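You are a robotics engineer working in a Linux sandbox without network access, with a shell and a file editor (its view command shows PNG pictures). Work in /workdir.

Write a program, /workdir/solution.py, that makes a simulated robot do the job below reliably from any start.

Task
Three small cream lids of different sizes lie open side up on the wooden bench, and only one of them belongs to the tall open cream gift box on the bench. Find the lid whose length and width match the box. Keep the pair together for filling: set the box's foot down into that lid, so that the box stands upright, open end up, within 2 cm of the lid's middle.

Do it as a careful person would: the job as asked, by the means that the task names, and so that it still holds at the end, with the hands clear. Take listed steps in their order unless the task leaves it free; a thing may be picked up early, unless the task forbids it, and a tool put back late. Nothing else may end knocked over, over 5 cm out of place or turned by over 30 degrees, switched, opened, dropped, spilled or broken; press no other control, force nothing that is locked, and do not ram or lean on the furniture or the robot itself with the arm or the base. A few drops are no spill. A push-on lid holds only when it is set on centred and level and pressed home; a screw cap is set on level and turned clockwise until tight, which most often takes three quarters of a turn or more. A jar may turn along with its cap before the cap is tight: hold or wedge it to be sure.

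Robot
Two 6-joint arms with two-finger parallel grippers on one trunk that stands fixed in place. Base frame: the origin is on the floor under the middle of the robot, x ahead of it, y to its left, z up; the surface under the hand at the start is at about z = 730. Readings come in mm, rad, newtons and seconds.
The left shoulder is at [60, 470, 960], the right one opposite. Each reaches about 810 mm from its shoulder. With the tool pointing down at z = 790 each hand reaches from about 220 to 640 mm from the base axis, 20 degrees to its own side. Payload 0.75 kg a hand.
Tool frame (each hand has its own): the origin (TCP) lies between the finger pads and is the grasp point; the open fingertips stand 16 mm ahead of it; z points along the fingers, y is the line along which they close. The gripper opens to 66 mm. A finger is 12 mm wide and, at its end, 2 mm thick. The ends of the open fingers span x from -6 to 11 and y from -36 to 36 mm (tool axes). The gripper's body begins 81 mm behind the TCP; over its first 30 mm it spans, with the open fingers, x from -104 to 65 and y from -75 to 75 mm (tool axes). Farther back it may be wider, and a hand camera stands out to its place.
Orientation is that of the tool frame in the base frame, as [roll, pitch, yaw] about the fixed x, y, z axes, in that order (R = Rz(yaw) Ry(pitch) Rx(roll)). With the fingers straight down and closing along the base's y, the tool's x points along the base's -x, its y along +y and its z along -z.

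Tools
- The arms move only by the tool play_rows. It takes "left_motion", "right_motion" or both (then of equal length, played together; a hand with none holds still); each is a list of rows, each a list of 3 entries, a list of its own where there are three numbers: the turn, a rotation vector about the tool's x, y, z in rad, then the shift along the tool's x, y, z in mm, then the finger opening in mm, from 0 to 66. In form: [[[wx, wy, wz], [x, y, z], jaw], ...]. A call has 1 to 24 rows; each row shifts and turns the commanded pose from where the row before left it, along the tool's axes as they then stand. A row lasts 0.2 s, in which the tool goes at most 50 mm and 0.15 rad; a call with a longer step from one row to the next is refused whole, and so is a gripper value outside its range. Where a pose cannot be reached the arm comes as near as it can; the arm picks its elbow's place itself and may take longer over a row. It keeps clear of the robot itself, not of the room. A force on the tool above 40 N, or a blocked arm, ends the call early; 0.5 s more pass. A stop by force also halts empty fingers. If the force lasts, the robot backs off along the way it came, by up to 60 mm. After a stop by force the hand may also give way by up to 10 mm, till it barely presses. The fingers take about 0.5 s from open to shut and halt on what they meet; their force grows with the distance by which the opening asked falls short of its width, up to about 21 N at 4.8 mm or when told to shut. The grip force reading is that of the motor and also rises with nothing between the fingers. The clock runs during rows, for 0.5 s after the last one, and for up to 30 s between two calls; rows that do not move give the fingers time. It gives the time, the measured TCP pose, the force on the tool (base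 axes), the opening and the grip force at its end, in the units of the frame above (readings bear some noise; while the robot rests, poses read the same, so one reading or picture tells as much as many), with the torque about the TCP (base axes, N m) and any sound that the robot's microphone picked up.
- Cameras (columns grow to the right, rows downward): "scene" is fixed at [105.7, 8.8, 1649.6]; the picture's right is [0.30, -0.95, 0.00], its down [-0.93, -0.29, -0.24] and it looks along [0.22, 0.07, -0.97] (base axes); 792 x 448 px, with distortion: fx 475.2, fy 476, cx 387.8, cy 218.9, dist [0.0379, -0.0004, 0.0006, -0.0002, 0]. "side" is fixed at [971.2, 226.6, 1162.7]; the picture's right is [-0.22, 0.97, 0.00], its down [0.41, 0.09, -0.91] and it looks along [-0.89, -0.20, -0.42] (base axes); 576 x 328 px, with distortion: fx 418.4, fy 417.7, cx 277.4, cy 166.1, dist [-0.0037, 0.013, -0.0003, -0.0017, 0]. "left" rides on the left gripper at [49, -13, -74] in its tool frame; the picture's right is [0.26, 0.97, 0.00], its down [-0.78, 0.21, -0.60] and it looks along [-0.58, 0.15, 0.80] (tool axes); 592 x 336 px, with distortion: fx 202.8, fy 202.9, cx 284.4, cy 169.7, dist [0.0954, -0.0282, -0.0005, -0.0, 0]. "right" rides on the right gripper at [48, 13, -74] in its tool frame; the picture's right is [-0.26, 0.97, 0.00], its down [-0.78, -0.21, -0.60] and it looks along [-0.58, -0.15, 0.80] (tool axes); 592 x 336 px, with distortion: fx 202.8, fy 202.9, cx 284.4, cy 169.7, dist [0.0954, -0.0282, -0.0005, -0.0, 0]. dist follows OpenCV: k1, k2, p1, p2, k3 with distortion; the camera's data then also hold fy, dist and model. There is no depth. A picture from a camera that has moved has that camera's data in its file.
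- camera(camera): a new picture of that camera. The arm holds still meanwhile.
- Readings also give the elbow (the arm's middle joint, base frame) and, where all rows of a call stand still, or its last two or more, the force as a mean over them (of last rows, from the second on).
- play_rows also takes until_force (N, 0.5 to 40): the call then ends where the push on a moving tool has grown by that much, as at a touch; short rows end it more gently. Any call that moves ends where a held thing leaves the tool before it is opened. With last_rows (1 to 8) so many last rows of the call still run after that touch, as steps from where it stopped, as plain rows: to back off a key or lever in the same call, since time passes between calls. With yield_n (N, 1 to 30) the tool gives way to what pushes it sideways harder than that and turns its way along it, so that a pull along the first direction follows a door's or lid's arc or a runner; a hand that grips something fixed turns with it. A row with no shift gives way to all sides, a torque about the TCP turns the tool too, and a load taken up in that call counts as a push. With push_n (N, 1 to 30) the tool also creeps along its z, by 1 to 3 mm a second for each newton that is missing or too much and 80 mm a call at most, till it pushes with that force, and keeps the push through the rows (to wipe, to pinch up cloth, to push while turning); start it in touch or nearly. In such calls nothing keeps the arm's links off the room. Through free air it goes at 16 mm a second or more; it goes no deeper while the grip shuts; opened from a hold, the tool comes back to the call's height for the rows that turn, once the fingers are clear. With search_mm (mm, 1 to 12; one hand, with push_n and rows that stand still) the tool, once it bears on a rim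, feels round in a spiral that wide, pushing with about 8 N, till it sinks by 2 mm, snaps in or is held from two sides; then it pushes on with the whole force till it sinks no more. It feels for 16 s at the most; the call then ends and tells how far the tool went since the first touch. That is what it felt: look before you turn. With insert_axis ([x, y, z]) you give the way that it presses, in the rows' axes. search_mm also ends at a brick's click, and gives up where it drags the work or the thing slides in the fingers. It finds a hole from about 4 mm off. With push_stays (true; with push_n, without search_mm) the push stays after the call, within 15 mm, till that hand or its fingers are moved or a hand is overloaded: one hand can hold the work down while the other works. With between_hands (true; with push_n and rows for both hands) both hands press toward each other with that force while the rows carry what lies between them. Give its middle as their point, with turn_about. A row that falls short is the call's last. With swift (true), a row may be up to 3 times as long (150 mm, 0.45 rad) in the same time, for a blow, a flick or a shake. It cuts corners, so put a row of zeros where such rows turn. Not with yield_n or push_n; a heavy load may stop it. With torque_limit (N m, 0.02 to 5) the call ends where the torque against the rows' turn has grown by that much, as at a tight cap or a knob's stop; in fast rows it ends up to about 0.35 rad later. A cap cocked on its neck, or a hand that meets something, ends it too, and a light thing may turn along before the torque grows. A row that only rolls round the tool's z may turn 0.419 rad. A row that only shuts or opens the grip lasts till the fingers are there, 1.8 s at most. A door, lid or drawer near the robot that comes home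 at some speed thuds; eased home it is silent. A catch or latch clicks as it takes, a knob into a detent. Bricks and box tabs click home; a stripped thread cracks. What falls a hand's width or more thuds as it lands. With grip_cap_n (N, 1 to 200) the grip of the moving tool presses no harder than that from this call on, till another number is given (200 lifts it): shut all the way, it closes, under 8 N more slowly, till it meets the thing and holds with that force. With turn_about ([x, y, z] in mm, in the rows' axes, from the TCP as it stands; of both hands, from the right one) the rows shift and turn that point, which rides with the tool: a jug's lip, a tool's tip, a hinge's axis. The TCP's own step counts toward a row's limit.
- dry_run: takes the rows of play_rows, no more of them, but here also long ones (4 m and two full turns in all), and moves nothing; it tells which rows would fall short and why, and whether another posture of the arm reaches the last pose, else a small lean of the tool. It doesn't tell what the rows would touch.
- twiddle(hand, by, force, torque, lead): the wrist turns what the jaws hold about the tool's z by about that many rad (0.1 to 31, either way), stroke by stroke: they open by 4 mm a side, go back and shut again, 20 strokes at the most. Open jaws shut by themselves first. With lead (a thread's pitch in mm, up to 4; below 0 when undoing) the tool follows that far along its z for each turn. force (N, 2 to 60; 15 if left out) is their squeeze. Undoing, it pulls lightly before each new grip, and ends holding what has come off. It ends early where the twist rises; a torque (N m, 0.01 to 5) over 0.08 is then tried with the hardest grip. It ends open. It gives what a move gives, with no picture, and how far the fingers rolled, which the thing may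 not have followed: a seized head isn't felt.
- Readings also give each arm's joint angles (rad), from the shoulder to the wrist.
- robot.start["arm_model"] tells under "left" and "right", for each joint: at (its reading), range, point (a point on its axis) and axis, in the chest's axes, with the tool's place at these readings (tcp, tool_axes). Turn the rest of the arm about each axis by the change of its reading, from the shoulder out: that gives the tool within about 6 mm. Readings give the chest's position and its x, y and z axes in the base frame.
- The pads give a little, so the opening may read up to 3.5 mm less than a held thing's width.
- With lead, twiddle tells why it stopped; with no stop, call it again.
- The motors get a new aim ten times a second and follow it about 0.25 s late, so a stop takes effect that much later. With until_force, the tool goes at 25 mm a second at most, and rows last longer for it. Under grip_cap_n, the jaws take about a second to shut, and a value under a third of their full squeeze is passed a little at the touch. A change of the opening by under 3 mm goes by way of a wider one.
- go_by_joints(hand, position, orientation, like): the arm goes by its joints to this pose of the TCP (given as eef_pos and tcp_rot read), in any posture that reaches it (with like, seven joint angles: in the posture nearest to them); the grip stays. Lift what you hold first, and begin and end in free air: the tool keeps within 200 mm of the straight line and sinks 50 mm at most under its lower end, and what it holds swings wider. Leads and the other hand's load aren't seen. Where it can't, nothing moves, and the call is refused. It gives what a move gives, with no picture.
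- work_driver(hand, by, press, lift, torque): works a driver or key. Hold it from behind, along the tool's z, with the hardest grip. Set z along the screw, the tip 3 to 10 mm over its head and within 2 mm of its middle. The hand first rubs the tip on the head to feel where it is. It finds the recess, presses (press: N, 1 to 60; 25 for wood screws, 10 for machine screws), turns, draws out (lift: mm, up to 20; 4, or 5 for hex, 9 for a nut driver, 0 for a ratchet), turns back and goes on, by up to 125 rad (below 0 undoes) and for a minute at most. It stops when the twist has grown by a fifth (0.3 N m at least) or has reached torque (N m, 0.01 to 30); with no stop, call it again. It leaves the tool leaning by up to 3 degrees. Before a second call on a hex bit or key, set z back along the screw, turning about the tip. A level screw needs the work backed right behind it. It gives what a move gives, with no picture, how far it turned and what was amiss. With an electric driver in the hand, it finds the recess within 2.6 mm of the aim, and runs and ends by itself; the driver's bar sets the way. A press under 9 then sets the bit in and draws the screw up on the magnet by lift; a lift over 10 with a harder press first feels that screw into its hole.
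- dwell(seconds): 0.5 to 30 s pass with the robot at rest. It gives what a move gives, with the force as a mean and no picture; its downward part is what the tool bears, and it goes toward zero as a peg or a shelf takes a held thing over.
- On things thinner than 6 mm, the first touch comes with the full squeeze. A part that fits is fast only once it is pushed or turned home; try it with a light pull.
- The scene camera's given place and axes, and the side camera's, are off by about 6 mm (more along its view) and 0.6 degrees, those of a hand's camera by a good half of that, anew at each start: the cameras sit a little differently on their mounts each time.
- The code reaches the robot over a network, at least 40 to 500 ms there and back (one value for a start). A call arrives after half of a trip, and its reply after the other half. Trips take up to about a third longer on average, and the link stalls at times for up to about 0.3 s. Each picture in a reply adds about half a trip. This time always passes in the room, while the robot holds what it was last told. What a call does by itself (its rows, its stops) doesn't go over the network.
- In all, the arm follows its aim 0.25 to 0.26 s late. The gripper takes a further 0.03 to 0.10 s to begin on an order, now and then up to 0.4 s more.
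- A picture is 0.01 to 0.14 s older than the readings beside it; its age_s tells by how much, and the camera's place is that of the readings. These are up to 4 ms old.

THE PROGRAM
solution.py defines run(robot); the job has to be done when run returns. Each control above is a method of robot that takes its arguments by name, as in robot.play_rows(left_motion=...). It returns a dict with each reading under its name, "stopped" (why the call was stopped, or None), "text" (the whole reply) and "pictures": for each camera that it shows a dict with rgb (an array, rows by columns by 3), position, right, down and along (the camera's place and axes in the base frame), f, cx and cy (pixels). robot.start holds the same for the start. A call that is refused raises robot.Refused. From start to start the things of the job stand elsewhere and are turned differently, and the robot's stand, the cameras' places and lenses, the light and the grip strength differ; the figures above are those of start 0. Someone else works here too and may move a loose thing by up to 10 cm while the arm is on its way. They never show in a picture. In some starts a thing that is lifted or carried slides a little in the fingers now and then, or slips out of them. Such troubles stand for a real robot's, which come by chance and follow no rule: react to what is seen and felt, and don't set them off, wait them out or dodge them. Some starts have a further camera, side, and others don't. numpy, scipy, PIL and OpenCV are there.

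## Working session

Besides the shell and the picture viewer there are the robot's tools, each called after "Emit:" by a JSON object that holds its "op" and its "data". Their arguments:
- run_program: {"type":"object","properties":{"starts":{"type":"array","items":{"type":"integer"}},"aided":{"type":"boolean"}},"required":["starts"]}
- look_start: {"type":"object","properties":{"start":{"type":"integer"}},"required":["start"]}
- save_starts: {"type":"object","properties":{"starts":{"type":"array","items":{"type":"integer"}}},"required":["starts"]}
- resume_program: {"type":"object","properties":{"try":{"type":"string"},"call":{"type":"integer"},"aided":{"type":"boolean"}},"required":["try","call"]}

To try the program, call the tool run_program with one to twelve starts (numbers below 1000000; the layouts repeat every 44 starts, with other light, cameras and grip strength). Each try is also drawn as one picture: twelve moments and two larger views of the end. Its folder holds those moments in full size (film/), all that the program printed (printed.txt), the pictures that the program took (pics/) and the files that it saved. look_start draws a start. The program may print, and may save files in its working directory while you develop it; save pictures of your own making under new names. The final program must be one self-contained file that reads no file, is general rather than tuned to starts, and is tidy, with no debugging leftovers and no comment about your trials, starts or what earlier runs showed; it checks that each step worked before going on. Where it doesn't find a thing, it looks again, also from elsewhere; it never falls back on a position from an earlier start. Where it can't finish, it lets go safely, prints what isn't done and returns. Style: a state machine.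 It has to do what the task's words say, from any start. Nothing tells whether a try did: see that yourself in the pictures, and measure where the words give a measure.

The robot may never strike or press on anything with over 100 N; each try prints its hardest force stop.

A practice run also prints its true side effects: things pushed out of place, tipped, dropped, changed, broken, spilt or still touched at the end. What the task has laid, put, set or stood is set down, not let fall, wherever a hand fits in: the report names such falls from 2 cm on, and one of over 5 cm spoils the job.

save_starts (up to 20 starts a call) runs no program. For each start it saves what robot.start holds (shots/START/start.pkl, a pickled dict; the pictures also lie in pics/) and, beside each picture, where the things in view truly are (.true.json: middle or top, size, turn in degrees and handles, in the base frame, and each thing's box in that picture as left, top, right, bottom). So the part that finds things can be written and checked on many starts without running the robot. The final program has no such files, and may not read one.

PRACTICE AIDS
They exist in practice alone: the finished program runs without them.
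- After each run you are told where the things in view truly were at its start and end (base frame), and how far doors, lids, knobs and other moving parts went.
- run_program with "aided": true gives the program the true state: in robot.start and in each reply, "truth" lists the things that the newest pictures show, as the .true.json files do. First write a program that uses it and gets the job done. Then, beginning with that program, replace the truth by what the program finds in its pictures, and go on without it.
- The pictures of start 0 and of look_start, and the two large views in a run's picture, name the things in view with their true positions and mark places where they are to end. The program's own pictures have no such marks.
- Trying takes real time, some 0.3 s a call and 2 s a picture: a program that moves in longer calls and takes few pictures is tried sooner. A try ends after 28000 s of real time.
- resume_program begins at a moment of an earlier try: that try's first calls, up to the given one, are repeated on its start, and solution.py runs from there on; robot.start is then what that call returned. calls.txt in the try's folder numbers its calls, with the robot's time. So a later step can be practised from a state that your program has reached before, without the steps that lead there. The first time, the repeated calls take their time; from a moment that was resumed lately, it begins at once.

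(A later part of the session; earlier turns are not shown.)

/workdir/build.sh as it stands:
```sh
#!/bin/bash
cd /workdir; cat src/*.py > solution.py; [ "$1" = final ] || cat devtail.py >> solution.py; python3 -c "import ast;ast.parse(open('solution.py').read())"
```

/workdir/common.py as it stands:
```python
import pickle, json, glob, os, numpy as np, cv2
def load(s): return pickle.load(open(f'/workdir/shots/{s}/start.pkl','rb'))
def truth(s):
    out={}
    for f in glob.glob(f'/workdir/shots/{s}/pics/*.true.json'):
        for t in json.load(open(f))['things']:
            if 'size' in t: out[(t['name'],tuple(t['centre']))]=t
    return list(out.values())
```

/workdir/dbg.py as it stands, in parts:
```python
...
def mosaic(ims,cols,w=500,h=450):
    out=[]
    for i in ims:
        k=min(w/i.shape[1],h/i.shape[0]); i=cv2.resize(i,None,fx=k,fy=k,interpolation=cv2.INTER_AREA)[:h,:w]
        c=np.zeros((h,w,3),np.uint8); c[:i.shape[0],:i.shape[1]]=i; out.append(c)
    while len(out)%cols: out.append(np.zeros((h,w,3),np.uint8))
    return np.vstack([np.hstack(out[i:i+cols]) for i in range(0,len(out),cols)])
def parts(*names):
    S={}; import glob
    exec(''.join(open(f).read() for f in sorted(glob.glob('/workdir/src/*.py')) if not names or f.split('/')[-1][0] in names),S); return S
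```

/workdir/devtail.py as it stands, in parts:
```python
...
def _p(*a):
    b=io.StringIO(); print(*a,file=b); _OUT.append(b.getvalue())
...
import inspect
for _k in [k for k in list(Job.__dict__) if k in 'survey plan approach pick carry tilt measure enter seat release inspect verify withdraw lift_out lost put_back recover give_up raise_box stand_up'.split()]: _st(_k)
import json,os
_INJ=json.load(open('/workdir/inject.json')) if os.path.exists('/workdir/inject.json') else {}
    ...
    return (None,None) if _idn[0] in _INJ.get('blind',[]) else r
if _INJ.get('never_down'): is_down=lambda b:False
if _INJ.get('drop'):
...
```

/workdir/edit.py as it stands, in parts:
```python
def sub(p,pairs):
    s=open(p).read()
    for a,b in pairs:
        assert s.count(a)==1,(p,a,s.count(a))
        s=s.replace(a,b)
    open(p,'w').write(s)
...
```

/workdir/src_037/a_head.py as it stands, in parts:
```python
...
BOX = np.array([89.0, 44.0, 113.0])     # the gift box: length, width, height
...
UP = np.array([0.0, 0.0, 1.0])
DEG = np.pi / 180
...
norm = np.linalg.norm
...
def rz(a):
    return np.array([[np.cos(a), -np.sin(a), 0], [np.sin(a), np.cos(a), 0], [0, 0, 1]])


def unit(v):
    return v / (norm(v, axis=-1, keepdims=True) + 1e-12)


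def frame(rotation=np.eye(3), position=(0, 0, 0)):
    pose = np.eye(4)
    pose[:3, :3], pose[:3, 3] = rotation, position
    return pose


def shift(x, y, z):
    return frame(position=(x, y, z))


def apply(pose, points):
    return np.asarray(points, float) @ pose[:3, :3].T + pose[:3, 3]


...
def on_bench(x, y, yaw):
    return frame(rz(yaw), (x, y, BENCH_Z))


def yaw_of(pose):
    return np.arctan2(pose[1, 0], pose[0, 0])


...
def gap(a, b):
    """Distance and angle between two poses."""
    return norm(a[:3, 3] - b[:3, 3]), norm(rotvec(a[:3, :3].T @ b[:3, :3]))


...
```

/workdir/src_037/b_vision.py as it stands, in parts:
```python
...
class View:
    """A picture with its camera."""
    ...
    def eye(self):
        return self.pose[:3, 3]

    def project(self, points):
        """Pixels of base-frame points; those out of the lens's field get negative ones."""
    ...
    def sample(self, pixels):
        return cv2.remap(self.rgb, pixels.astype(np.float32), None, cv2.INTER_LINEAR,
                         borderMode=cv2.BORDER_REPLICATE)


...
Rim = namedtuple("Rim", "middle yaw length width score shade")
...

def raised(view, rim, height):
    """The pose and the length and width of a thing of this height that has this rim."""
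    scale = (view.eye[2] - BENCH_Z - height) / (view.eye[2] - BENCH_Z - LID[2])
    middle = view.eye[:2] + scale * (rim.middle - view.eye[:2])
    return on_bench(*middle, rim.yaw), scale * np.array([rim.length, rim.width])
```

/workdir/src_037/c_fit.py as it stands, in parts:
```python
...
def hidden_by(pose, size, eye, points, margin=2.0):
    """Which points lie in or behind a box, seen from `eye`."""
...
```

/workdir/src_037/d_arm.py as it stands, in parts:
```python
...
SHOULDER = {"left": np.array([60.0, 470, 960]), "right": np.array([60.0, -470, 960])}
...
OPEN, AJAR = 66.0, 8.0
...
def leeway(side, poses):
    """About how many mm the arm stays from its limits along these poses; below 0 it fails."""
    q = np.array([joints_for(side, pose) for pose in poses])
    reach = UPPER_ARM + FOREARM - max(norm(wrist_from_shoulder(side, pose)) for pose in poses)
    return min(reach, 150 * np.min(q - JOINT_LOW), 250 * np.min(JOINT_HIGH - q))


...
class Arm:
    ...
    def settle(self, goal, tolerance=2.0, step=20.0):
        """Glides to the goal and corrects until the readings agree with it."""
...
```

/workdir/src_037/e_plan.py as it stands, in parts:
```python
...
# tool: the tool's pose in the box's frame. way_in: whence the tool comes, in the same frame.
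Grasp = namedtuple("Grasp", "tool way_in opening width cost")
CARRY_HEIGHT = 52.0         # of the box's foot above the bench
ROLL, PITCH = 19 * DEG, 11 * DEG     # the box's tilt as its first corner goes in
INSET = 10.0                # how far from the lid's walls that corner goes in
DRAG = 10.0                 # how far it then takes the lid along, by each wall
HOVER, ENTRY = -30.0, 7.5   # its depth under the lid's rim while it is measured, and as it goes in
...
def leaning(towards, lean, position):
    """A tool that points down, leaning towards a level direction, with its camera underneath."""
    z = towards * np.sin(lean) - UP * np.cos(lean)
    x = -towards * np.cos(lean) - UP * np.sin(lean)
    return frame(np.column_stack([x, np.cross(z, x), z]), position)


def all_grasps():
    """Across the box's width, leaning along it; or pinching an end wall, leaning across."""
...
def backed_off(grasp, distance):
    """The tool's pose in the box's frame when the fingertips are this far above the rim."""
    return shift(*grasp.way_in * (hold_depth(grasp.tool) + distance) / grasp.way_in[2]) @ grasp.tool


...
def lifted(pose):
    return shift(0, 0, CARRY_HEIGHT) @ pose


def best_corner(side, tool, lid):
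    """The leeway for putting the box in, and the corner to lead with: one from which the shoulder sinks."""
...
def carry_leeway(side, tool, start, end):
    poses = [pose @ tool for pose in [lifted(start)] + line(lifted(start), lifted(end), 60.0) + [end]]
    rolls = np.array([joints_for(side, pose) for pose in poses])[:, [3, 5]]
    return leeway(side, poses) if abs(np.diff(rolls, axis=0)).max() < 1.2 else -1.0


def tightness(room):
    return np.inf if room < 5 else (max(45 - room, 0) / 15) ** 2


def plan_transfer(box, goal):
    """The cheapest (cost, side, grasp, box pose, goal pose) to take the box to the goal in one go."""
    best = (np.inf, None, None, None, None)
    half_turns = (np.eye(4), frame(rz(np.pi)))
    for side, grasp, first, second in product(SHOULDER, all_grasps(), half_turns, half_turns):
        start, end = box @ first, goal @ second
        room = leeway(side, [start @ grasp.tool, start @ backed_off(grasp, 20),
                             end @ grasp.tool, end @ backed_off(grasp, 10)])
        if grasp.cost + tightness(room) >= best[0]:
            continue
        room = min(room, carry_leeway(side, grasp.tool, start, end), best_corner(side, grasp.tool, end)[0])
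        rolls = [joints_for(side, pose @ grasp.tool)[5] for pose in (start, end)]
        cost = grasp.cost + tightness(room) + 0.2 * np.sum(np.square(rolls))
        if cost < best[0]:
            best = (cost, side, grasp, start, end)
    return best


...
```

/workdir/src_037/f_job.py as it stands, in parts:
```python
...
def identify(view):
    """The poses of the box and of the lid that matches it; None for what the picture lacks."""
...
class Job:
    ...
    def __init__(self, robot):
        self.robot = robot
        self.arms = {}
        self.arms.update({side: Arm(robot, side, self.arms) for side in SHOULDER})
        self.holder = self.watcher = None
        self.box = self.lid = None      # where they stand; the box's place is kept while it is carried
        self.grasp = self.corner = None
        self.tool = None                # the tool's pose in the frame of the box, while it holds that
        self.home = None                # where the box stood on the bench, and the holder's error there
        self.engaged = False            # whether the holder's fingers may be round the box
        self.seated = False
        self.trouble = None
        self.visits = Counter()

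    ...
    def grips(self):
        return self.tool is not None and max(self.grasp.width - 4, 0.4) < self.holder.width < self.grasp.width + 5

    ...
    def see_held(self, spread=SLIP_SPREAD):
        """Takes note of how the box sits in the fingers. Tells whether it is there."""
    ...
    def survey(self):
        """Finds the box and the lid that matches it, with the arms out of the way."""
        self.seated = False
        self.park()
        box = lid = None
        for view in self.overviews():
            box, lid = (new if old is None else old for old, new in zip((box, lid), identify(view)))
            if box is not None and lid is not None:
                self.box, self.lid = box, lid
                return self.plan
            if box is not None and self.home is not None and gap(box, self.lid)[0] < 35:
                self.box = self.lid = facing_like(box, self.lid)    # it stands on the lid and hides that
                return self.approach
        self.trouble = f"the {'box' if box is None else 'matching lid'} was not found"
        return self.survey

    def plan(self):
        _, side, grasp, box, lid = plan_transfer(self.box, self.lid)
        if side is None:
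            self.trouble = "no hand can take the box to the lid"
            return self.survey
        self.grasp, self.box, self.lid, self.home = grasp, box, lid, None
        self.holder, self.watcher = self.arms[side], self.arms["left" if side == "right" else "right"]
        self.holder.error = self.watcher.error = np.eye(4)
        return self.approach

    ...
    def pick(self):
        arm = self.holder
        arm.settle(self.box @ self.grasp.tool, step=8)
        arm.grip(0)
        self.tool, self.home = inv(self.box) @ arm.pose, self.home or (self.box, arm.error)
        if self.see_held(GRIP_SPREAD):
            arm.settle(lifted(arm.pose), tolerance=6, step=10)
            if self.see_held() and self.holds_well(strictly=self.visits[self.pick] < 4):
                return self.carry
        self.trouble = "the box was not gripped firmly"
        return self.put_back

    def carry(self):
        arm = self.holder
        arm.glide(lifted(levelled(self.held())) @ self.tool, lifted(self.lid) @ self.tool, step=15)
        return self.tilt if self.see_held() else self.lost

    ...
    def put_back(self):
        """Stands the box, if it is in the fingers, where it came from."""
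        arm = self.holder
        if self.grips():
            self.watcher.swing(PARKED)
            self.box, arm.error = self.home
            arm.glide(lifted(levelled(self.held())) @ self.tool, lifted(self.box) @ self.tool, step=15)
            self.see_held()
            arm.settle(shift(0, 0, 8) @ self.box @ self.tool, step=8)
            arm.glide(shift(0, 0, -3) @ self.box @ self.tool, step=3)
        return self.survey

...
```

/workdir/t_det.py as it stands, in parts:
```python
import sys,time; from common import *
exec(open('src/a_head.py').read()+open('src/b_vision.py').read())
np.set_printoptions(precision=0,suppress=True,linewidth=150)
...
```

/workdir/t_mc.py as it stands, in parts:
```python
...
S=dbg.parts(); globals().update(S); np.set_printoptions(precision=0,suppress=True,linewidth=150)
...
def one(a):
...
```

```bash
cd /workdir && cat inject.json && cp -r src src_037 && cat > t_mc2.py <<'E'
from t_mc import *
def why(a):
    m,b,l,c,side,g=one(a)
    if side: return None
    box,goal=on_bench(*b[:2],b[2]*DEG),on_bench(*l[:2],l[2]*DEG); H=(np.eye(4),frame(rz(np.pi)))
    e=[];s=[];both=[]
    for side,g,h in product(SHOULDER,all_grasps(),H):
        end=goal@h; r1=leeway(side,[end@g.tool,end@backed_off(g,10)]); r2=best_corner(side,g.tool,end)[0]
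        r0=max(leeway(side,[box@k@g.tool,box@k@backed_off(g,20),lifted(box@k)@g.tool]) for k in H)
        nm=(side[0],int(g.width),round(np.arccos(-g.tool[2,2])/DEG))
        e.append((round(min(r1,r2)),round(r1),nm)); s.append(round(r0)); both.append((round(min(r0,r1,r2)),nm))
    return m,b,l,max(e),max(s),max(both)
if __name__=='__main__':
    with Pool(2) as P: R=P.map(why,[(s+1000*m,m) for m in range(3) for s in range(150)])
    for r in R:
        if r: print(*r)
    print('real layouts')
    for i,x in enumerate(L):
        c,side,g,st,en=plan_transfer(on_bench(*x[:2],x[2]*DEG),on_bench(*x[3:5],x[5]*DEG))
        room=min(leeway(side,[st@g.tool,st@backed_off(g,20),en@g.tool,en@backed_off(g,10)]),carry_leeway(side,g.tool,st,en),best_corner(side,g.tool,en)[0])
        if room<30: print(i,x,side,g.width,round(np.arccos(-g.tool[2,2])/DEG),round(room))
E
python3 t_mc2.py
```

```text
{}
0 [385.  71. -45.] [609. -38. -28.] (23, 25, ('l', 44, 60)) 125 (8, ('r', 2, 30))
0 [460. -38. -45.] [ 559.   -1. -127.] (33, 43, ('r', 44, 30)) 81 (4, ('r', 44, 30))
0 [429. 103. -45.] [603. -27. -95.] (10, 10, ('r', 44, 60)) 114 (0, ('r', 2, 30))
0 [416.  47. -45.] [ 603.  -90. -164.] (32, 46, ('r', 44, 40)) 102 (6, ('r', 2, 30))
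0 [348. 111. -45.] [ 639. -141. -135.] (27, 27, ('r', 44, 20)) 139 (-2, ('r', 2, 30))
0 [396.  67. -45.] [ 585.  -52. -160.] (29, 49, ('r', 44, 40)) 114 (-3, ('r', 2, 30))
0 [401.  50. -45.] [639. -78.  25.] (28, 28, ('r', 44, 30)) 105 (-9, ('r', 44, 30))
0 [497. -43. -45.] [603. -15.  52.] (21, 21, ('r', 44, 50)) 68 (-21, ('r', 44, 30))
1 [327. 151. -56.] [ 648. -140. -127.] (45, 62, ('r', 44, 40)) 142 (2, ('r', 2, 30))
1 [437. 148. -33.] [ 599. -129.   -6.] (61, 64, ('r', 44, 40)) 137 (-32, ('r', 2, 30))
1 [461. 150. -45.] [ 623. -123.   74.] (63, 63, ('r', 44, 50)) 127 (-40, ('r', 2, 30))
1 [335. 188. -62.] [ 587. -174.  -36.] (73, 73, ('r', 2, 20)) 151 (-16, ('r', 2, 30))
1 [365.  74. -24.] [581.   2.  76.] (43, 45, ('r', 44, 60)) 114 (7, ('l', 2, 30))
1 [371. 121. -44.] [ 569.  -45. -129.] (32, 40, ('r', 44, 30)) 142 (-7, ('r', 2, 30))
1 [610.  55. -22.] [ 533. -142.  -83.] (86, 86, ('r', 44, 50)) 51 (-26, ('l', 44, 50))
1 [435.  38. -52.] [ 607.  -40. -144.] (34, 34, ('r', 44, 30)) 84 (-10, ('r', 44, 30))
1 [496.  77. -43.] [ 590. -111.  126.] (35, 38, ('r', 2, 25)) 85 (-6, ('r', 2, 30))
1 [567.  99. -19.] [ 582. -123.  -20.] (66, 66, ('r', 44, 50)) 69 (-35, ('l', 44, 50))
1 [449. 114. -27.] [622. -56.   5.] (49, 50, ('r', 44, 50)) 128 (-10, ('r', 2, 30))
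1 [467. 111. -26.] [569. -35. -95.] (48, 48, ('r', 44, 50)) 114 (-14, ('l', 2, 30))
1 [299. -74. -20.] [623. -58. 133.] (4, 4, ('r', 2, 30)) 141 (4, ('r', 2, 30))
1 [448. 186. -70.] [ 595. -128.  -10.] (66, 73, ('r', 44, 50)) 126 (-50, ('r', 44, 60))
1 [309. 156. -49.] [ 577.  -41. -132.] (36, 45, ('r', 44, 30)) 149 (-15, ('r', 44, 40))
1 [390. 146. -31.] [ 608. -129. -137.] (50, 50, ('r', 44, 20)) 136 (-7, ('r', 2, 30))
1 [430. 134. -27.] [ 565. -166.   94.] (80, 88, ('r', 2, 20)) 124 (-14, ('r', 2, 30))
1 [362.  54. -30.] [619. -45. -48.] (6, 20, ('l', 44, 50)) 121 (6, ('l', 44, 50))
1 [585.  19. -42.] [ 637. -201.   88.] (70, 71, ('r', 2, 30)) 45 (-24, ('r', 2, 30))
2 [248.  92. -45.] [621.  -9. -59.] (25, 33, ('l', 44, 60)) 136 (19, ('l', 44, 50))
2 [424.  57. -45.] [ 645.  -50. -129.] (32, 34, ('r', 44, 50)) 104 (-29, ('r', 44, 50))
2 [285.  43. -45.] [711.  10. -93.] (-91, -91, ('l', 2, 30)) 137 (-91, ('l', 2, 30))
2 [418.  53. -45.] [ 578.  -55. -160.] (33, 47, ('r', 44, 40)) 105 (6, ('r', 2, 30))
2 [463. 151. -45.] [576. -74.  49.] (45, 45, ('r', 44, 20)) 127 (-42, ('r', 2, 30))
2 [375. -32. -45.] [638.  61.  93.] (-4, -4, ('l', 2, 30)) 99 (-4, ('l', 2, 30))
2 [478.  33. -45.] [ 590.  -72. -147.] (43, 55, ('r', 44, 30)) 86 (-19, ('r', 2, 30))
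2 [311.  32. -45.] [616. -43. 114.] (11, 11, ('l', 44, 60)) 126 (11, ('l', 44, 60))
2 [486. -31. -45.] [665.  -6. -20.] (0, 0, ('l', 44, 60)) 69 (0, ('l', 44, 60))
2 [459. 159. -45.] [ 546. -133.  106.] (66, 67, ('r', 2, 25)) 136 (-22, ('l', 44, 60))
2 [473. 133. -45.] [606. -46. 138.] (17, 26, ('l', 44, 50)) 107 (7, ('l', 44, 50))
2 [484. 136. -45.] [ 544.  -91. -145.] (56, 58, ('r', 44, 20)) 104 (-40, ('l', 2, 30))
2 [490. -48. -45.] [647. -39. -18.] (-23, -23, ('r', 2, 30)) 70 (-23, ('r', 2, 30))
2 [474. 109. -45.] [ 606. -127.  137.] (45, 45, ('r', 2, 25)) 105 (-15, ('r', 2, 30))
2 [464. -25. -45.] [627.   2.  -3.] (-3, -3, ('l', 44, 60)) 73 (-3, ('l', 44, 60))
2 [398. 104. -45.] [595. -34. -51.] (17, 22, ('l', 44, 40)) 136 (6, ('r', 2, 30))
2 [333.  82. -45.] [667. -69. -71.] (-22, -22, ('r', 2, 30)) 143 (-22, ('r', 2, 30))
2 [409.  86. -45.] [647. -65. -68.] (-9, -9, ('r', 2, 30)) 117 (-9, ('r', 2, 30))
2 [454. 121. -45.] [ 641. -199.  110.] (34, 34, ('r', 2, 25)) 111 (-13, ('r', 2, 30))
2 [421.  79. -45.] [699. -65. -13.] (-37, -36, ('r', 44, 60)) 105 (-42, ('r', 44, 60))
2 [550.  14. -45.] [ 635. -205.   -8.] (61, 72, ('r', 44, 30)) 55 (1, ('r', 2, 30))
2 [444. -15. -45.] [ 642. -157.   44.] (32, 32, ('r', 44, 20)) 80 (3, ('r', 44, 20))
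2 [259.  73. -45.] [698. -95. -24.] (-35, -35, ('r', 2, 30)) 131 (-35, ('r', 2, 30))
2 [399.  74. -45.] [ 660.  -29. -115.] (12, 12, ('r', 44, 60)) 117 (-22, ('r', 44, 40))
2 [441.  32. -45.] [ 708.  -30. -142.] (-3, -1, ('r', 44, 60)) 85 (-28, ('r', 44, 50))
2 [432. 101. -45.] [634. -66. -43.] (2, 2, ('r', 2, 30)) 110 (-4, ('r', 2, 30))
real layouts
2 [371. -22. -45. 516.  -1. 178.] right 44.0 40 28
4 [ 531.   16.  -45.  402.   -2. -134.] left 44.0 30 26
7 [ 423.   75.  -45.  583. -135. -175.] right 2.0 30 22
8 [409.  52. -45. 604. -98. 115.] right 2.0 30 27
10 [467. 132. -45. 559.  19. -76.] left 44.0 30 18
16 [ 349.  -30.  -45.  629.  -52. -179.] right 44.0 50 13
19 [ 332.   69.  -45.  534.  -80. -165.] right 44.0 40 26
22 [300.  21. -45. 573.  -7.  35.] right 44.0 30 21
23 [419.  16. -45. 590. -33. -36.] right 2.0 30 12
24 [389.  30. -45. 525.  19. -82.] left 44.0 30 29
25 [426.  49. -45. 533. -24.  26.] left 2.0 30 16
27 [369. -55. -45. 514. -45. 129.] left 44.0 30 26
```

```bash
cd /workdir && python3 - <<'E'
from edit import *
sub('src/b_vision.py',[('''def raised(view, rim, height):''','''def warmth_at(view, points):
    colours = np.log(view.sample(view.project(points)[None])[0])
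    return colours[:, 0] - colours[:, 2]


def raised(view, rim, height):''')])
sub('src/e_plan.py',[('''Grasp = namedtuple("Grasp", "tool way_in opening width cost")
''','''Grasp = namedtuple("Grasp", "tool way_in opening width cost")
# One hand's taking the box from one pose on the bench to another.
Transfer = namedtuple("Transfer", "cost side grasp start end")
STOPOVER_COST = 8.0         # of setting the box down on the way and gripping it anew
'''),
('''    return np.inf if room < 5 else (max(45 - room, 0) / 15) ** 2
''','''    return np.inf if room < 1 else (max(45 - room, 0) / 15) ** 2 + 2 * max(10 - room, 0)
'''),
('''    """The cheapest (cost, side, grasp, box pose, goal pose) to take the box to the goal in one go."""
    best = (np.inf, None, None, None, None)
''','''    """The cheapest way to take the box to the goal in one go; its cost is infinite if there is none."""
    best = Transfer(np.inf, None, None, None, None)
'''),
('''        if grasp.cost + tightness(room) >= best[0]:''','''        if grasp.cost + tightness(room) >= best.cost:'''),
('''        if cost < best[0]:
            best = (cost, side, grasp, start, end)
    return best
''','''        if cost < best.cost:
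            best = Transfer(cost, side, grasp, start, end)
    return best


def is_bare(view, box, spot):
    """Whether the picture, with the box in it, shows only wood where that would stand at this spot."""
    grid = np.array(list(product(np.linspace(-1, 1, 25), np.linspace(-1, 1, 15), (0,))))
    wood = np.percentile(warmth_at(view, apply(box, 150 * grid)), 70)
    points = apply(spot, (BOX / 2 + 15) * grid)
    points = points[~hidden_by(box, BOX, view.eye, points, margin=8)]
    return np.percentile(warmth_at(view, points), 2) > wood - 0.15


def plan_stopover(view, box, lid, limit):
    """A transfer to a bare spot on the way to the lid from which the rest is easy, or None.

    Both legs together must cost less than the limit.
    """
    way, best = lid[:2, 3] - box[:2, 3], None
    for distance, yaw in product(np.arange(0, max(norm(way) - 115, 1), 35), np.arange(0, 180, 20) * DEG):
        spot = on_bench(*box[:2, 3] + distance * unit(way), yaw)
        if limit > 0 and is_bare(view, box, spot):
            first = plan_transfer(box, spot)
            cost = first.cost + plan_transfer(spot, lid).cost
            if cost < limit:
                best, limit = first, cost
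    return best
''')])
E
cat > t_mc3.py <<'E'
from t_mc import *
def two(a):
    m,b,l,c,side,g=one(a)
    if c<11: return m,c,None
    S['is_bare']=lambda *a:True
    box,lid=on_bench(*b[:2],b[2]*DEG),on_bench(*l[:2],l[2]*DEG); t=time.time()
    f=S['plan_stopover'](None,box,lid,c-STOPOVER_COST); t=time.time()-t
    if f is None: return m,c,f'{b} {l} direct {c:.1f} no stopover {t:.1f}s'
    s=plan_transfer(f.end,lid); nm=lambda f:f'{f.side[0]}{f.grasp.width:.0f}/{np.arccos(-f.grasp.tool[2,2])/DEG:.0f} {f.cost:.1f}'
    return m,c,f'{b} {l} direct {c:.1f} -> {nm(f)} d{gap(f.end,box)[0]:.0f} turn {gap(f.start,f.end)[1]/DEG:.0f}; {nm(s)} {t:.1f}s'
if __name__=='__main__':
    with Pool(2) as P: R=P.map(two,[(s+1000*m,m) for m in range(3) for s in range(150)])
    for m in range(3):
        Q=[r for r in R if r[0]==m]; print(m,'stopovers',sum(bool(r[2]) and '->' in r[2] for r in Q),'unsolved',sum(bool(r[2]) and 'inf no' in r[2] for r in Q))
    for r in R:
        if r[2] and (r[0]==0 or 'no stop' in r[2]): print(r[0],r[2])
E
time python3 t_mc3.py
```

```text
0 stopovers 11 unsolved 0
1 stopovers 18 unsolved 1
2 stopovers 15 unsolved 11
0 [385.  71. -45.] [609. -38. -28.] direct 29.4 -> l44/0 0.1 d35 turn 45; l44/60 10.6 7.7s
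0 [460. -38. -45.] [ 559.   -1. -127.] direct 21.7 -> l44/30 1.4 d0 turn 35; r44/30 3.7 1.9s
0 [429. 103. -45.] [603. -27. -95.] direct inf -> l44/0 0.1 d0 turn 35; r44/60 13.7 6.4s
0 [400.  42. -45.] [ 601. -137. -143.] direct 16.8 -> l44/0 0.1 d0 turn 55; r44/20 1.3 9.6s
0 [416.  47. -45.] [ 603.  -90. -164.] direct 30.9 -> l44/0 0.2 d0 turn 55; r44/40 4.4 9.3s
0 [413.  15. -45.] [565.   3. -91.] direct 16.2 no stopover 4.3s
0 [348. 111. -45.] [ 639. -141. -135.] direct inf -> l44/0 0.1 d0 turn 55; r44/30 3.1 15.5s
0 [396.  67. -45.] [ 585.  -52. -160.] direct inf -> l44/0 0.2 d0 turn 55; r44/30 3.5 7.9s
0 [548.  10. -45.] [ 564. -208.   89.] direct 21.6 -> l44/40 4.5 d35 turn 25; r2/30 5.8 5.2s
0 [401.  50. -45.] [639. -78.  25.] direct inf -> l44/0 0.1 d0 turn 55; r44/30 6.1 8.0s
0 [497. -43. -45.] [603. -15.  52.] direct inf -> l44/40 2.4 d0 turn 35; r44/50 7.1 1.8s
0 [326. 102. -45.] [ 587.   -7. -138.] direct 16.3 -> l44/0 0.1 d0 turn 55; r44/40 2.9 8.7s
0 [458. 129. -45.] [ 544.  -21. -154.] direct 11.3 no stopover 4.1s
1 [276. 107. -42.] [ 659.  -50. -111.] direct 12.6 no stopover 18.1s
1 [485.  73. -25.] [ 595. -124.  118.] direct 13.9 no stopover 7.4s
1 [362.  87. -63.] [633. -90. -52.] direct 20.6 no stopover 10.6s
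1 [299. -74. -20.] [623. -58. 133.] direct inf no stopover 13.4s
2 [285.  43. -45.] [711.  10. -93.] direct inf no stopover 17.9s
2 [375. -32. -45.] [638.  61.  93.] direct inf no stopover 9.2s
2 [486. -31. -45.] [665.  -6. -20.] direct inf no stopover 3.4s
2 [490. -48. -45.] [647. -39. -18.] direct inf no stopover 3.0s
2 [464. -25. -45.] [627.   2.  -3.] direct inf no stopover 3.5s
2 [333.  82. -45.] [667. -69. -71.] direct inf no stopover 14.1s
2 [409.  86. -45.] [647. -65. -68.] direct inf no stopover 8.6s
2 [421.  79. -45.] [699. -65. -13.] direct inf no stopover 9.8s
2 [259.  73. -45.] [698. -95. -24.] direct inf no stopover 17.5s
2 [441.  32. -45.] [ 708.  -30. -142.] direct inf no stopover 5.5s
2 [432. 101. -45.] [634. -66. -43.] direct inf no stopover 6.9s
real	5m20.720s
user	9m53.526s
sys	0m0.189s
```

```bash
cd /workdir && cat > t_mc4.py <<'E'
from t_mc import *
def grasps(leans,offs):
    G=[]
    for degrees, offset in product(leans,offs):
        tool = leaning(np.array([1.0, 0, 0]), degrees * DEG, (-offset, 0, BOX[2] - 32))
        G.append(Grasp(tool, unit(UP - tool[:3, 2]), OPEN, BOX[1], (degrees / 30) ** 2 + (offset / 14) ** 2))
    return G+[g for g in all_grasps() if g.width<5]
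def room(l,G):
    goal=on_bench(*l[:2],l[2]*DEG); best=(-99,None)
    for side,g,h in product(SHOULDER,G,(np.eye(4),frame(rz(np.pi)))):
        end=goal@h; r=leeway(side,[end@g.tool,end@backed_off(g,10),lifted(end)@g.tool])
        if r>best[0]:
            r=min(r,best_corner(side,g.tool,end)[0])
            if r>best[0]: best=(r,(side[0],int(g.width),round(np.arccos(-g.tool[2,2])/DEG)))
    return best
GS=[all_grasps(),grasps((20,30,35,40,45,50,55,60),(0,12,24)),grasps((20,30,35,40,45,50,55,60,65,70),(0,12,24,30))]
def row(p): return p,[[room((*p,y),G)[0] for y in range(-90,90,15)] for G in GS]
if __name__=='__main__':
    print('lids r>590',[tuple(x[3:].astype(int).tolist()) for x in L if norm(x[3:5])>585])
    with Pool(2) as P:
        print('yaw',np.arange(-90,90,15))
        for p,r in P.map(row,[(600,-10),(600,-50),(615,-30),(630,-20),(630,-55),(625,-95),(615,-140)]):
            for k in r: print(p,np.array(k))
            print()
E
time python3 t_mc4.py; python3 - <<'E'
from common import *
s=load('0'); 
for j in s['arm_model']['left']['joints'] if isinstance(s['arm_model']['left'],dict) and 'joints' in s['arm_model']['left'] else [s['arm_model']['left']]: print({k:v for k,v in j.items() if k in('range','at')})
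E
```

```text
lids r>590 [(612, -199, -34), (610, -112, -77), (583, -135, -175), (604, -98, 115), (610, -116, -61), (631, -136, 77), (609, -210, 145), (629, -52, -179), (579, -189, 83), (590, -33, -36), (617, -117, 94)]
yaw [-90 -75 -60 -45 -30 -15   0  15  30  45  60  75]
(600, -10) [-13.  25.  34.  27.  19.  33.  19.  48.  17.  23.  40.  36.]
(600, -10) [-13.  25.  35.  27.  19.  37.  19.  48.  19.  31.  40.  37.]
(600, -10) [-13.  30.  40.  27.  34.  41.  24.  48.  36.  33.  40.  41.]

(600, -50) [13. 16. 23. 18. 19. 14. 51. 45. 36. 38. 44. 52.]
(600, -50) [13. 16. 23. 20. 19. 14. 52. 50. 36. 38. 48. 52.]
(600, -50) [13. 16. 25. 24. 24. 14. 54. 50. 36. 38. 48. 55.]

(615, -30) [-11.  -7.  23.  14.  16.  13.  27.  48.  15.  20.  45.  32.]
(615, -30) [-11.  -7.  23.  21.  20.  13.  27.  48.  24.  29.  45.  33.]
(615, -30) [-11.  -1.  28.  21.  25.  19.  32.  48.  30.  29.  45.  37.]

(630, -20) [-27. -25.  16.  10.  10.  10.   4.  32.  16.  17.  31.  10.]
(630, -20) [-27. -21.  16.  17.  15.  10.   4.  38.  16.  17.  39.  10.]
(630, -20) [-26. -14.  23.  17.  22.  17.   9.  38.  27.  25.  39.  15.]

(630, -55) [-6. -5. -5. -6.  4. -8. 37. 42. 21. 18. 47. 29.]
(630, -55) [-6. -5. -5.  7.  4. -8. 38. 42. 29. 22. 47. 29.]
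(630, -55) [-6. -5.  4.  8. 10. -8. 42. 44. 29. 32. 47. 34.]

(625, -95) [21. 22. 14. 19. 22. 29. 48. 33. 43. 31. 54. 48.]
(625, -95) [21. 22. 14. 19. 22. 29. 56. 38. 43. 31. 56. 51.]
(625, -95) [21. 22. 14. 19. 22. 32. 56. 44. 43. 40. 56. 54.]

(615, -140) [54. 43. 28. 39. 54. 64. 60. 41. 45. 42. 59. 65.]
(615, -140) [54. 43. 28. 39. 54. 64. 61. 41. 45. 42. 59. 65.]
(615, -140) [54. 43. 28. 39. 54. 66. 63. 54. 45. 48. 59. 65.]

{'at': [0.699, 0.09058, 0.0, 1.46712, 0.0, 1.59366, 0.69691], 'range': [[-3.05433, 3.05433], [-1.81514, 1.22173], [0.0, 0.0], [0.03491, 3.10669], [-3.05433, 3.05433], [-1.8326, 2.19911], [-3.05433, 3.05433]]}
real	0m10.757s
user	0m18.304s
sys	0m0.111s
```

```bash
cd /workdir && python3 - <<'E'
from edit import *
sub('src/e_plan.py',[('''            cost = first.cost + plan_transfer(spot, lid).cost
''','''            cost = first.cost + distance / 50 + plan_transfer(spot, lid).cost
''')])
sub('src/f_job.py',[('''        self.grasp = self.corner = None
''','''        self.overview = None            # the picture in which the box was found
        self.grasp = self.corner = self.stopover = None
'''),
('''            box, lid = (new if old is None else old for old, new in zip((box, lid), identify(view)))
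''','''            box_here, lid_here = identify(view)
            if box is None:
                box, self.overview = box_here, view
            if lid is None:
                lid = lid_here
'''),
('''        _, side, grasp, box, lid = plan_transfer(self.box, self.lid)
        if side is None:
            self.trouble = "no hand can take the box to the lid"
            return self.survey
        self.grasp, self.box, self.lid, self.home = grasp, box, lid, None
''','''        """Chooses the hand and its grasp, and a stopover if the box stands badly for reaching the lid."""
        direct = plan_transfer(self.box, self.lid)
        detour = plan_stopover(self.overview, self.box, self.lid, direct.cost - STOPOVER_COST)
        _, side, self.grasp, start, end = detour or direct
        if side is None:
            self.trouble = "no hand can take the box to the lid"
            return self.survey
        self.box, self.home = start, None
        self.lid, self.stopover = (self.lid, end) if detour else (end, None)
'''),
('''                return self.carry
''','''                return self.carry if self.stopover is None else self.stop_over
'''),
('''    def carry(self):
''','''    def stop_over(self):
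        """Gives the box a new home on the bench, from where it is easier to take to the lid."""
        self.home = (self.stopover, self.holder.error)
        return self.put_back

    def carry(self):
'''),
('''        """Stands the box, if it is in the fingers, where it came from."""
''','''        """Stands the box, if it is in the fingers, at its home on the bench."""
'''),
('''            self.see_held()
            arm.settle(shift(0, 0, 8)''','''            self.see_held()
        if self.grips():
            arm.settle(shift(0, 0, 8)'''),
('''        self.home = None                # where the box stood on the bench, and the holder's error there
''','''        self.home = None                # where the box can stand on the bench, and the holder's error there
''')])
sub('devtail.py',[("raise_box stand_up","stop_over"),("if _INJ.get('never_down')","""if _INJ.get('stopover'):
    _ps=plan_stopover; _psn=[0]
    def plan_stopover(v,b,l,lim):
        _psn[0]+=1; r=_ps(v,b,l,1e3 if _psn[0]==1 else lim); _p('   STOPOVER',r and (r.end[:2,3],round(yaw_of(r.end)/DEG))); return r
if _INJ.get('never_down')""")])
E
cat > t_bare.py <<'E'
import sys,time,glob,pickle; from common import *; import dbg
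from collections import Counter
S=dbg.parts(); globals().update(S); np.set_printoptions(precision=1,suppress=True,linewidth=150)
R=pickle.load(open('v/rims.pkl','rb')); C=Counter(); bad=[]
def poly(c,yaw,size): return (np.array([[1,1],[1,-1],[-1,-1],[-1,1]])*np.array(size[:2])/2@rz(yaw)[:2,:2].T+c[:2]).astype(np.float32)
for n,pic,T,rims in R:
    if n[0]=='s': continue          # run pictures only: arms parked
    S['find_rims']=lambda v:[Rim(*r) for r in rims]
    v=View(pic); b,l=S['identify'](v)
    way=l[:2,3]-b[:2,3]; off=np.array(T['wide gift box']['centre'][:2])-b[:2,3]; k=0
    for d,yaw in product(np.arange(0,max(norm(way)-115,1),35),np.arange(0,180,20)*DEG):
        spot=on_bench(*b[:2,3]+d*unit(way),yaw); bare=is_bare(v,b,spot); k+=bare and d==0
        hit=[nm for nm,t in T.items() if nm!='wide gift box' and 'size' in t and 'centre' in t and t.get('yaw') is not None and 'wall' not in nm and
             cv2.intersectConvexConvex(poly(spot[:2,3]+off,yaw,BOX+8),poly(np.array(t['centre']),t['yaw']*DEG,t['size']))[0]>0]
        C[bool(bare),bool(hit)]+=1
        if bare and hit: bad.append((n,d,round(yaw/DEG),hit))
    C['inplace',k]+=1
print(sorted(C.items(),key=str)); print(bad[:30])
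E
python3 t_bare.py
```

```text
[(('inplace', np.int64(0)), 3), (('inplace', np.int64(1)), 5), (('inplace', np.int64(2)), 2), (('inplace', np.int64(3)), 2), (('inplace', np.int64(4)), 1), (('inplace', np.int64(7)), 2), (('inplace', np.int64(9)), 34), ((False, False), 305), ((True, False), 1126)]
[]
```

```bash
cd /workdir && cat > t_bare2.py <<'E'
import sys,time,glob,pickle; from common import *; import dbg
S=dbg.parts(); globals().update(S); np.set_printoptions(precision=1,suppress=True,linewidth=150)
R=pickle.load(open('v/rims.pkl','rb')); ims=[]
for n,pic,T,rims in R:
    if n[0]=='s': continue
    S['find_rims']=lambda v:[Rim(*r) for r in rims]
    v=View(pic); b,l=S['identify'](v)
    k=sum(is_bare(v,b,on_bench(*b[:2,3],y)) for y in np.arange(0,180,20)*DEG)
    if k<4:
        grid=np.array(list(product(np.linspace(-1,1,25),np.linspace(-1,1,15),(0,))))
        wood=np.percentile(warmth_at(v,apply(b,150*grid)),70)
        c=v.project(b[:3,3]).astype(int); im=(v.rgb-15).astype(np.uint8)[c[1]-60:c[1]+60,c[0]-60:c[0]+60,::-1]
        im=cv2.resize(im,None,fx=3,fy=3,interpolation=cv2.INTER_CUBIC)
        p=apply(b,70*grid); p=p[~hidden_by(b,BOX,v.eye,p,margin=8)]; w=warmth_at(v,p)
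        for q,x in zip(v.project(p),w): cv2.circle(im,tuple(((q-c+60.5)*3).astype(int).tolist()),1,(0,0,255) if x<wood-0.15 else (0,255,0),-1)
        cv2.putText(im,f'{n[:12]} {k} w{wood:.2f} min {w.min():.2f}',(2,14),0,0.5,(0,255,0),1); ims.append(im)
cv2.imwrite('v/a.png',dbg.mosaic(ims[:12],4,360,360))
E
python3 t_bare2.py
```

```text
(no output)
```

View /workdir/v/a.png

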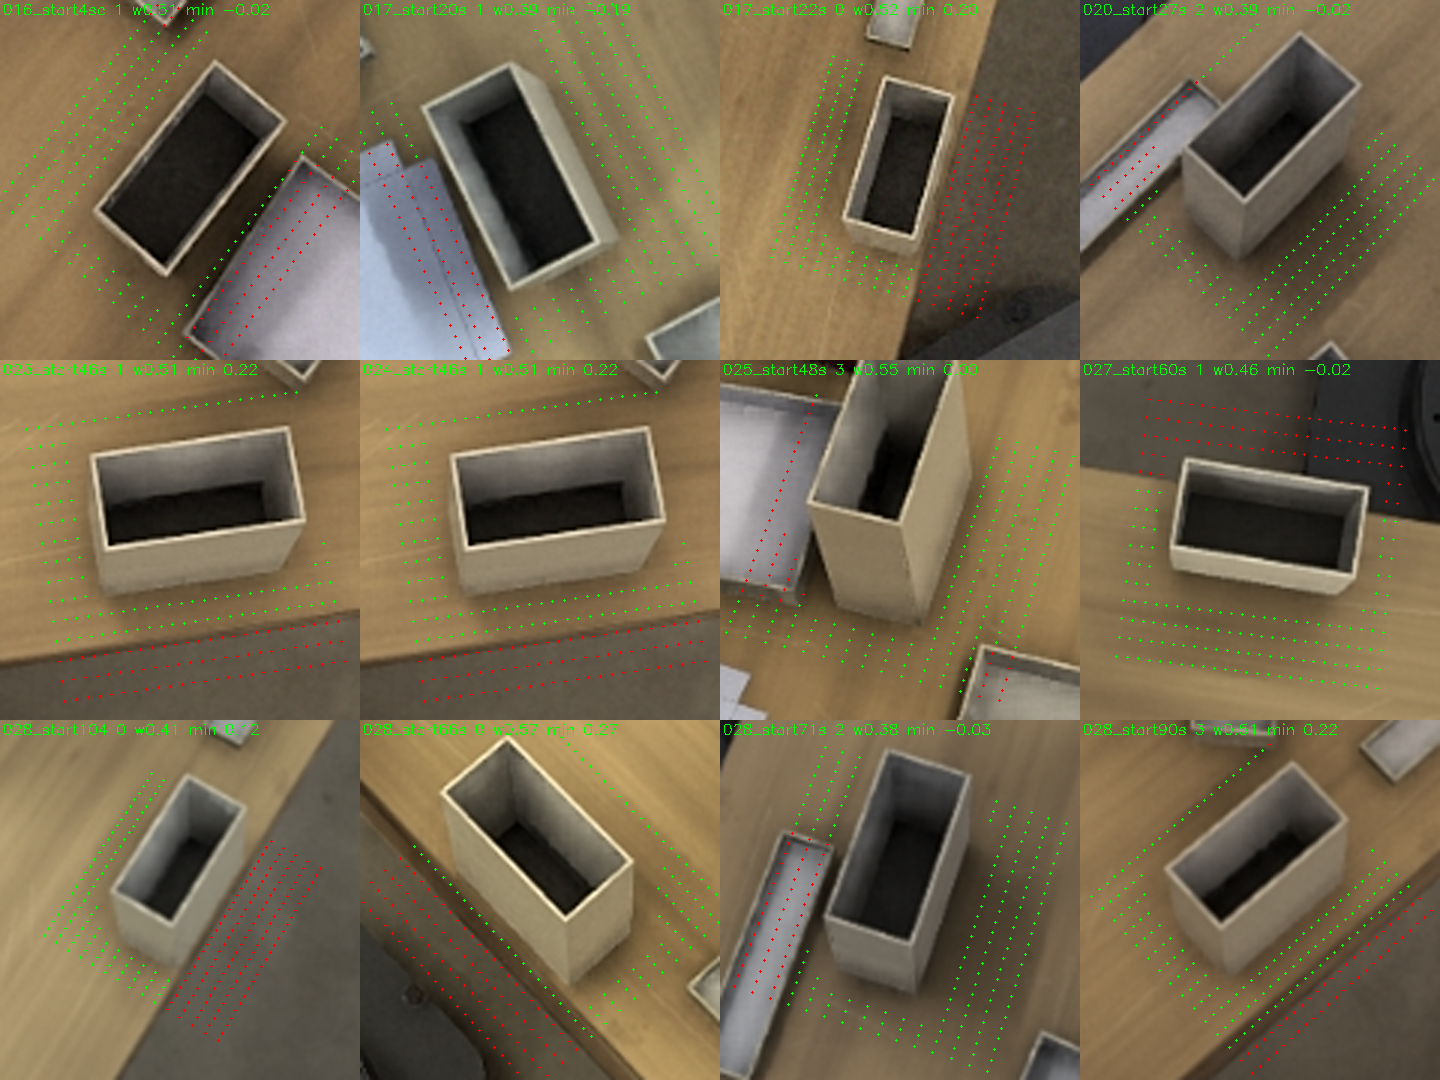

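```bash
cd /workdir && echo '{"stopover":1}' > inject.json; ./build.sh
```

```text
(no output)
```

Emit:
{"op": "run_program", "data": {"starts": [95], "aided": true}}

```text
start 95: the program ran to its end; ended at 192 s after 95 calls; force stops 0; side effects: none; picture: runs/038_start95/film.png
truly, at the start (base frame, mm): wide gift box middle [423.0, 75.0, 786.0], turned -45.0 degrees; wide gift box lid middle [583.0, -135.0, 741.0], turned -175.0 degrees; slim gift box lid middle [355.0, 129.0, 741.0], turned -45.0 degrees; front left blank near short wall middle [374.0, 242.0, 731.0], turned to 0.0 degrees (shut 0.0, open 90.0); maroon gift box lid middle [468.0, -168.0, 736.0], turned -45.0 degrees; front right blank near short wall middle [488.0, 127.0, 731.0], turned to 0.0 degrees (shut 0.0, open 90.0); front left blank right long wall middle [462.0, 250.0, 731.0], turned to 0.0 degrees (shut 0.0, open 90.0); box blank middle [417.0, 290.0, 731.0], turned -42.0 degrees; front right blank left long wall middle [498.0, 215.0, 731.0], turned to 0.0 degrees (shut 0.0, open 90.0); front left blank left long wall middle [373.0, 330.0, 731.0], turned to 0.0 degrees (shut 0.0, open 90.0); box blank middle [537.0, 170.0, 731.0], turned -49.0 degrees; front left blank far short wall middle [461.0, 338.0, 731.0], turned to 0.0 degrees (shut 0.0, open 90.0); front right blank right long wall middle [577.0, 124.0, 731.0], turned to 0.0 degrees (shut 0.0, open 90.0); front right blank far short wall middle [587.0, 212.0, 731.0], turned to 0.0 degrees (shut 0.0, open 90.0); batch card middle [269.0, 396.0, 731.0], turned -45.0 degrees; taped tray middle [640.0, 53.0, 739.0], turned -41.0 degrees
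truly, at the end (base frame, mm): wide gift box middle [600.0, -140.0, 788.0], turned -174.0 degrees; wide gift box lid middle [599.0, -141.0, 741.0], turned -174.0 degrees; batch card middle [269.0, 396.0, 731.0], turned -45.0 degrees; bone folder middle [364.0, 485.0, 733.0], turned -37.0 degrees; ink pad middle [205.0, 544.0, 738.0], turned -45.0 degrees; rubber stamp middle [156.0, 636.0, 769.0], turned -45.0 degrees; front left blank left long wall middle [373.0, 330.0, 731.0], turned to 0.0 degrees (shut 0.0, open 90.0); banded bundle of 20 blanks middle [481.0, 580.0, 750.0], turned -43.0 degrees; front left blank far short wall middle [461.0, 338.0, 731.0], turned to 0.0 degrees (shut 0.0, open 90.0); box blank middle [417.0, 290.0, 731.0], turned -42.0 degrees; stay tape reel middle [325.0, 721.0, 739.0], turned -45.0 degrees; front left blank near short wall middle [374.0, 242.0, 731.0], turned to 0.0 degrees (shut 0.0, open 90.0); top bench blank left long wall middle [529.0, 486.0, 735.0], turned to -0.0 degrees (shut 0.0, open 90.0); top bench blank near short wall middle [528.0, 398.0, 735.0], turned to -0.0 degrees (shut 0.0, open 90.0); middle bench blank near short wall middle [527.0, 399.0, 733.0], turned to 0.0 degrees (shut 0.0, open 90.0); bottom bench blank near short wall middle [528.0, 399.0, 731.0], turned to 0.0 degrees (shut 0.0, open 90.0)
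truly, parts that move: front left blank near short wall turns from 0 (shut) to 90 (open) degrees: 0 at the start, 0 to 0 on the way, 0 at the end; front right blank near short wall turns from 0 (shut) to 90 (open) degrees: 0 at the start, 0 to 0 on the way, 0 at the end; front left blank right long wall turns from 0 (shut) to 90 (open) degrees: 0 at the start, 0 to 0 on the way, 0 at the end; front right blank left long wall turns from 0 (shut) to 90 (open) degrees: 0 at the start, 0 to 0 on the way, 0 at the end; front left blank left long wall turns from 0 (shut) to 90 (open) degrees: 0 at the start, 0 to 0 on the way, 0 at the end; front left blank far short wall turns from 0 (shut) to 90 (open) degrees: 0 at the start, 0 to 0 on the way, 0 at the end; front right blank right long wall turns from 0 (shut) to 90 (open) degrees: 0 at the start, 0 to 0 on the way, 0 at the end; front right blank far short wall turns from 0 (shut) to 90 (open) degrees: 0 at the start, 0 to 0 on the way, 0 at the end
Done: the box stands in its lid.
survey plan approach pick stop_over put_back survey plan approach pick carry tilt measure enter seat release inspect verify
```

```bash
cd /workdir && grep -E "STATE|truth|plan |STOPOVER|in hand|seat" runs/038_start95/out.txt | cut -c1-140 | sed -n 1,40p
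```

```text
STATE survey call 0 
   truth@3 box [423  75 786] -45 t0 f0; box lid [ 583 -135  741] -175 t0 f0;
STATE plan call 3 
   STOPOVER (array([432.4,  75.6]), -120)
   plan left width 44.0 lean 0 [ 0.  0. 81.] box [432.4  75.6] -45 lid [ 593.1 -133.8] 5
STATE approach call 3 
STATE pick call 13 
   truth@19 box [422  76 787] -45 t0 f0; box lid [ 583 -135  741] -175 t0 f0;
   in hand True [ 1.  -0.2  2.3] [ 0.6 -0.3  0.2] width 42.6
   truth@22 box [423  75 841] -45 t0 f54; box lid [ 583 -135  741] -175 t0 f0;
   in hand True [ 1.  -0.2  2.3] [ 0.6 -0.3  0.2] width 42.6
STATE stop_over call 23 
STATE put_back call 23 
   truth@26 box [422  74 840] -120 t1 f53; box lid [ 583 -135  741] -175 t0 f0;
   in hand True [ 1.  -0.2  2.3] [ 0.6 -0.3  0.2] width 42.6
STATE survey call 31 
   truth@36 box [423  73 786] -120 t0 f0; box lid [ 583 -135  741] -175 t0 f0;
STATE plan call 36 
   STOPOVER None
   plan right width 44.0 lean 30 [ 0.  0. 81.] box [433.   74.2] 60 lid [ 593.1 -133.8] 5
STATE approach call 36 
STATE pick call 53 
   truth@59 box [424  73 787] -120 t0 f0; box lid [ 583 -135  741] -175 t0 f0;
   in hand True [0.4 0.7 0.9] [ 0.  -0.2  0. ] width 42.6
   truth@62 box [424  72 840] -120 t0 f53; box lid [ 583 -135  741] -175 t0 f0;
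   in hand True [0.4 0.7 0.9] [ 0.  -0.2  0. ] width 42.6
STATE carry call 63 
   truth@65 box [ 585 -133  842] -175 t4 f52; box lid [ 583 -135  741] -175 t0 f0;
   in hand True [0.4 0.7 0.9] [ 0.  -0.2  0. ] width 42.6
STATE tilt call 66 
STATE measure call 68 
   truth@70 box [ 588 -147  849] -175 t22 f52; box lid [ 583 -135  741] -175 t0 f0;
   in hand True [0.4 0.7 0.9] [ 0.  -0.2  0. ] width 42.6
   truth@75 box [ 588 -147  847] -175 t22 f50; box lid [ 583 -135  741] -175 t0 f0;
   in hand True [0.4 0.7 0.9] [ 0.  -0.2  0. ] width 42.6
STATE enter call 77 
   truth@80 box [ 589 -144  831] -175 t22 f33; box lid [ 583 -135  741] -175 t0 f0;
   in hand True [0.4 0.7 0.9] [ 0.  -0.2  0. ] width 42.6
STATE seat call 82 
   truth@86 box [ 600 -140  788] -174 t0 f2; box lid [ 599 -141  741] -174 t0 f0;
```

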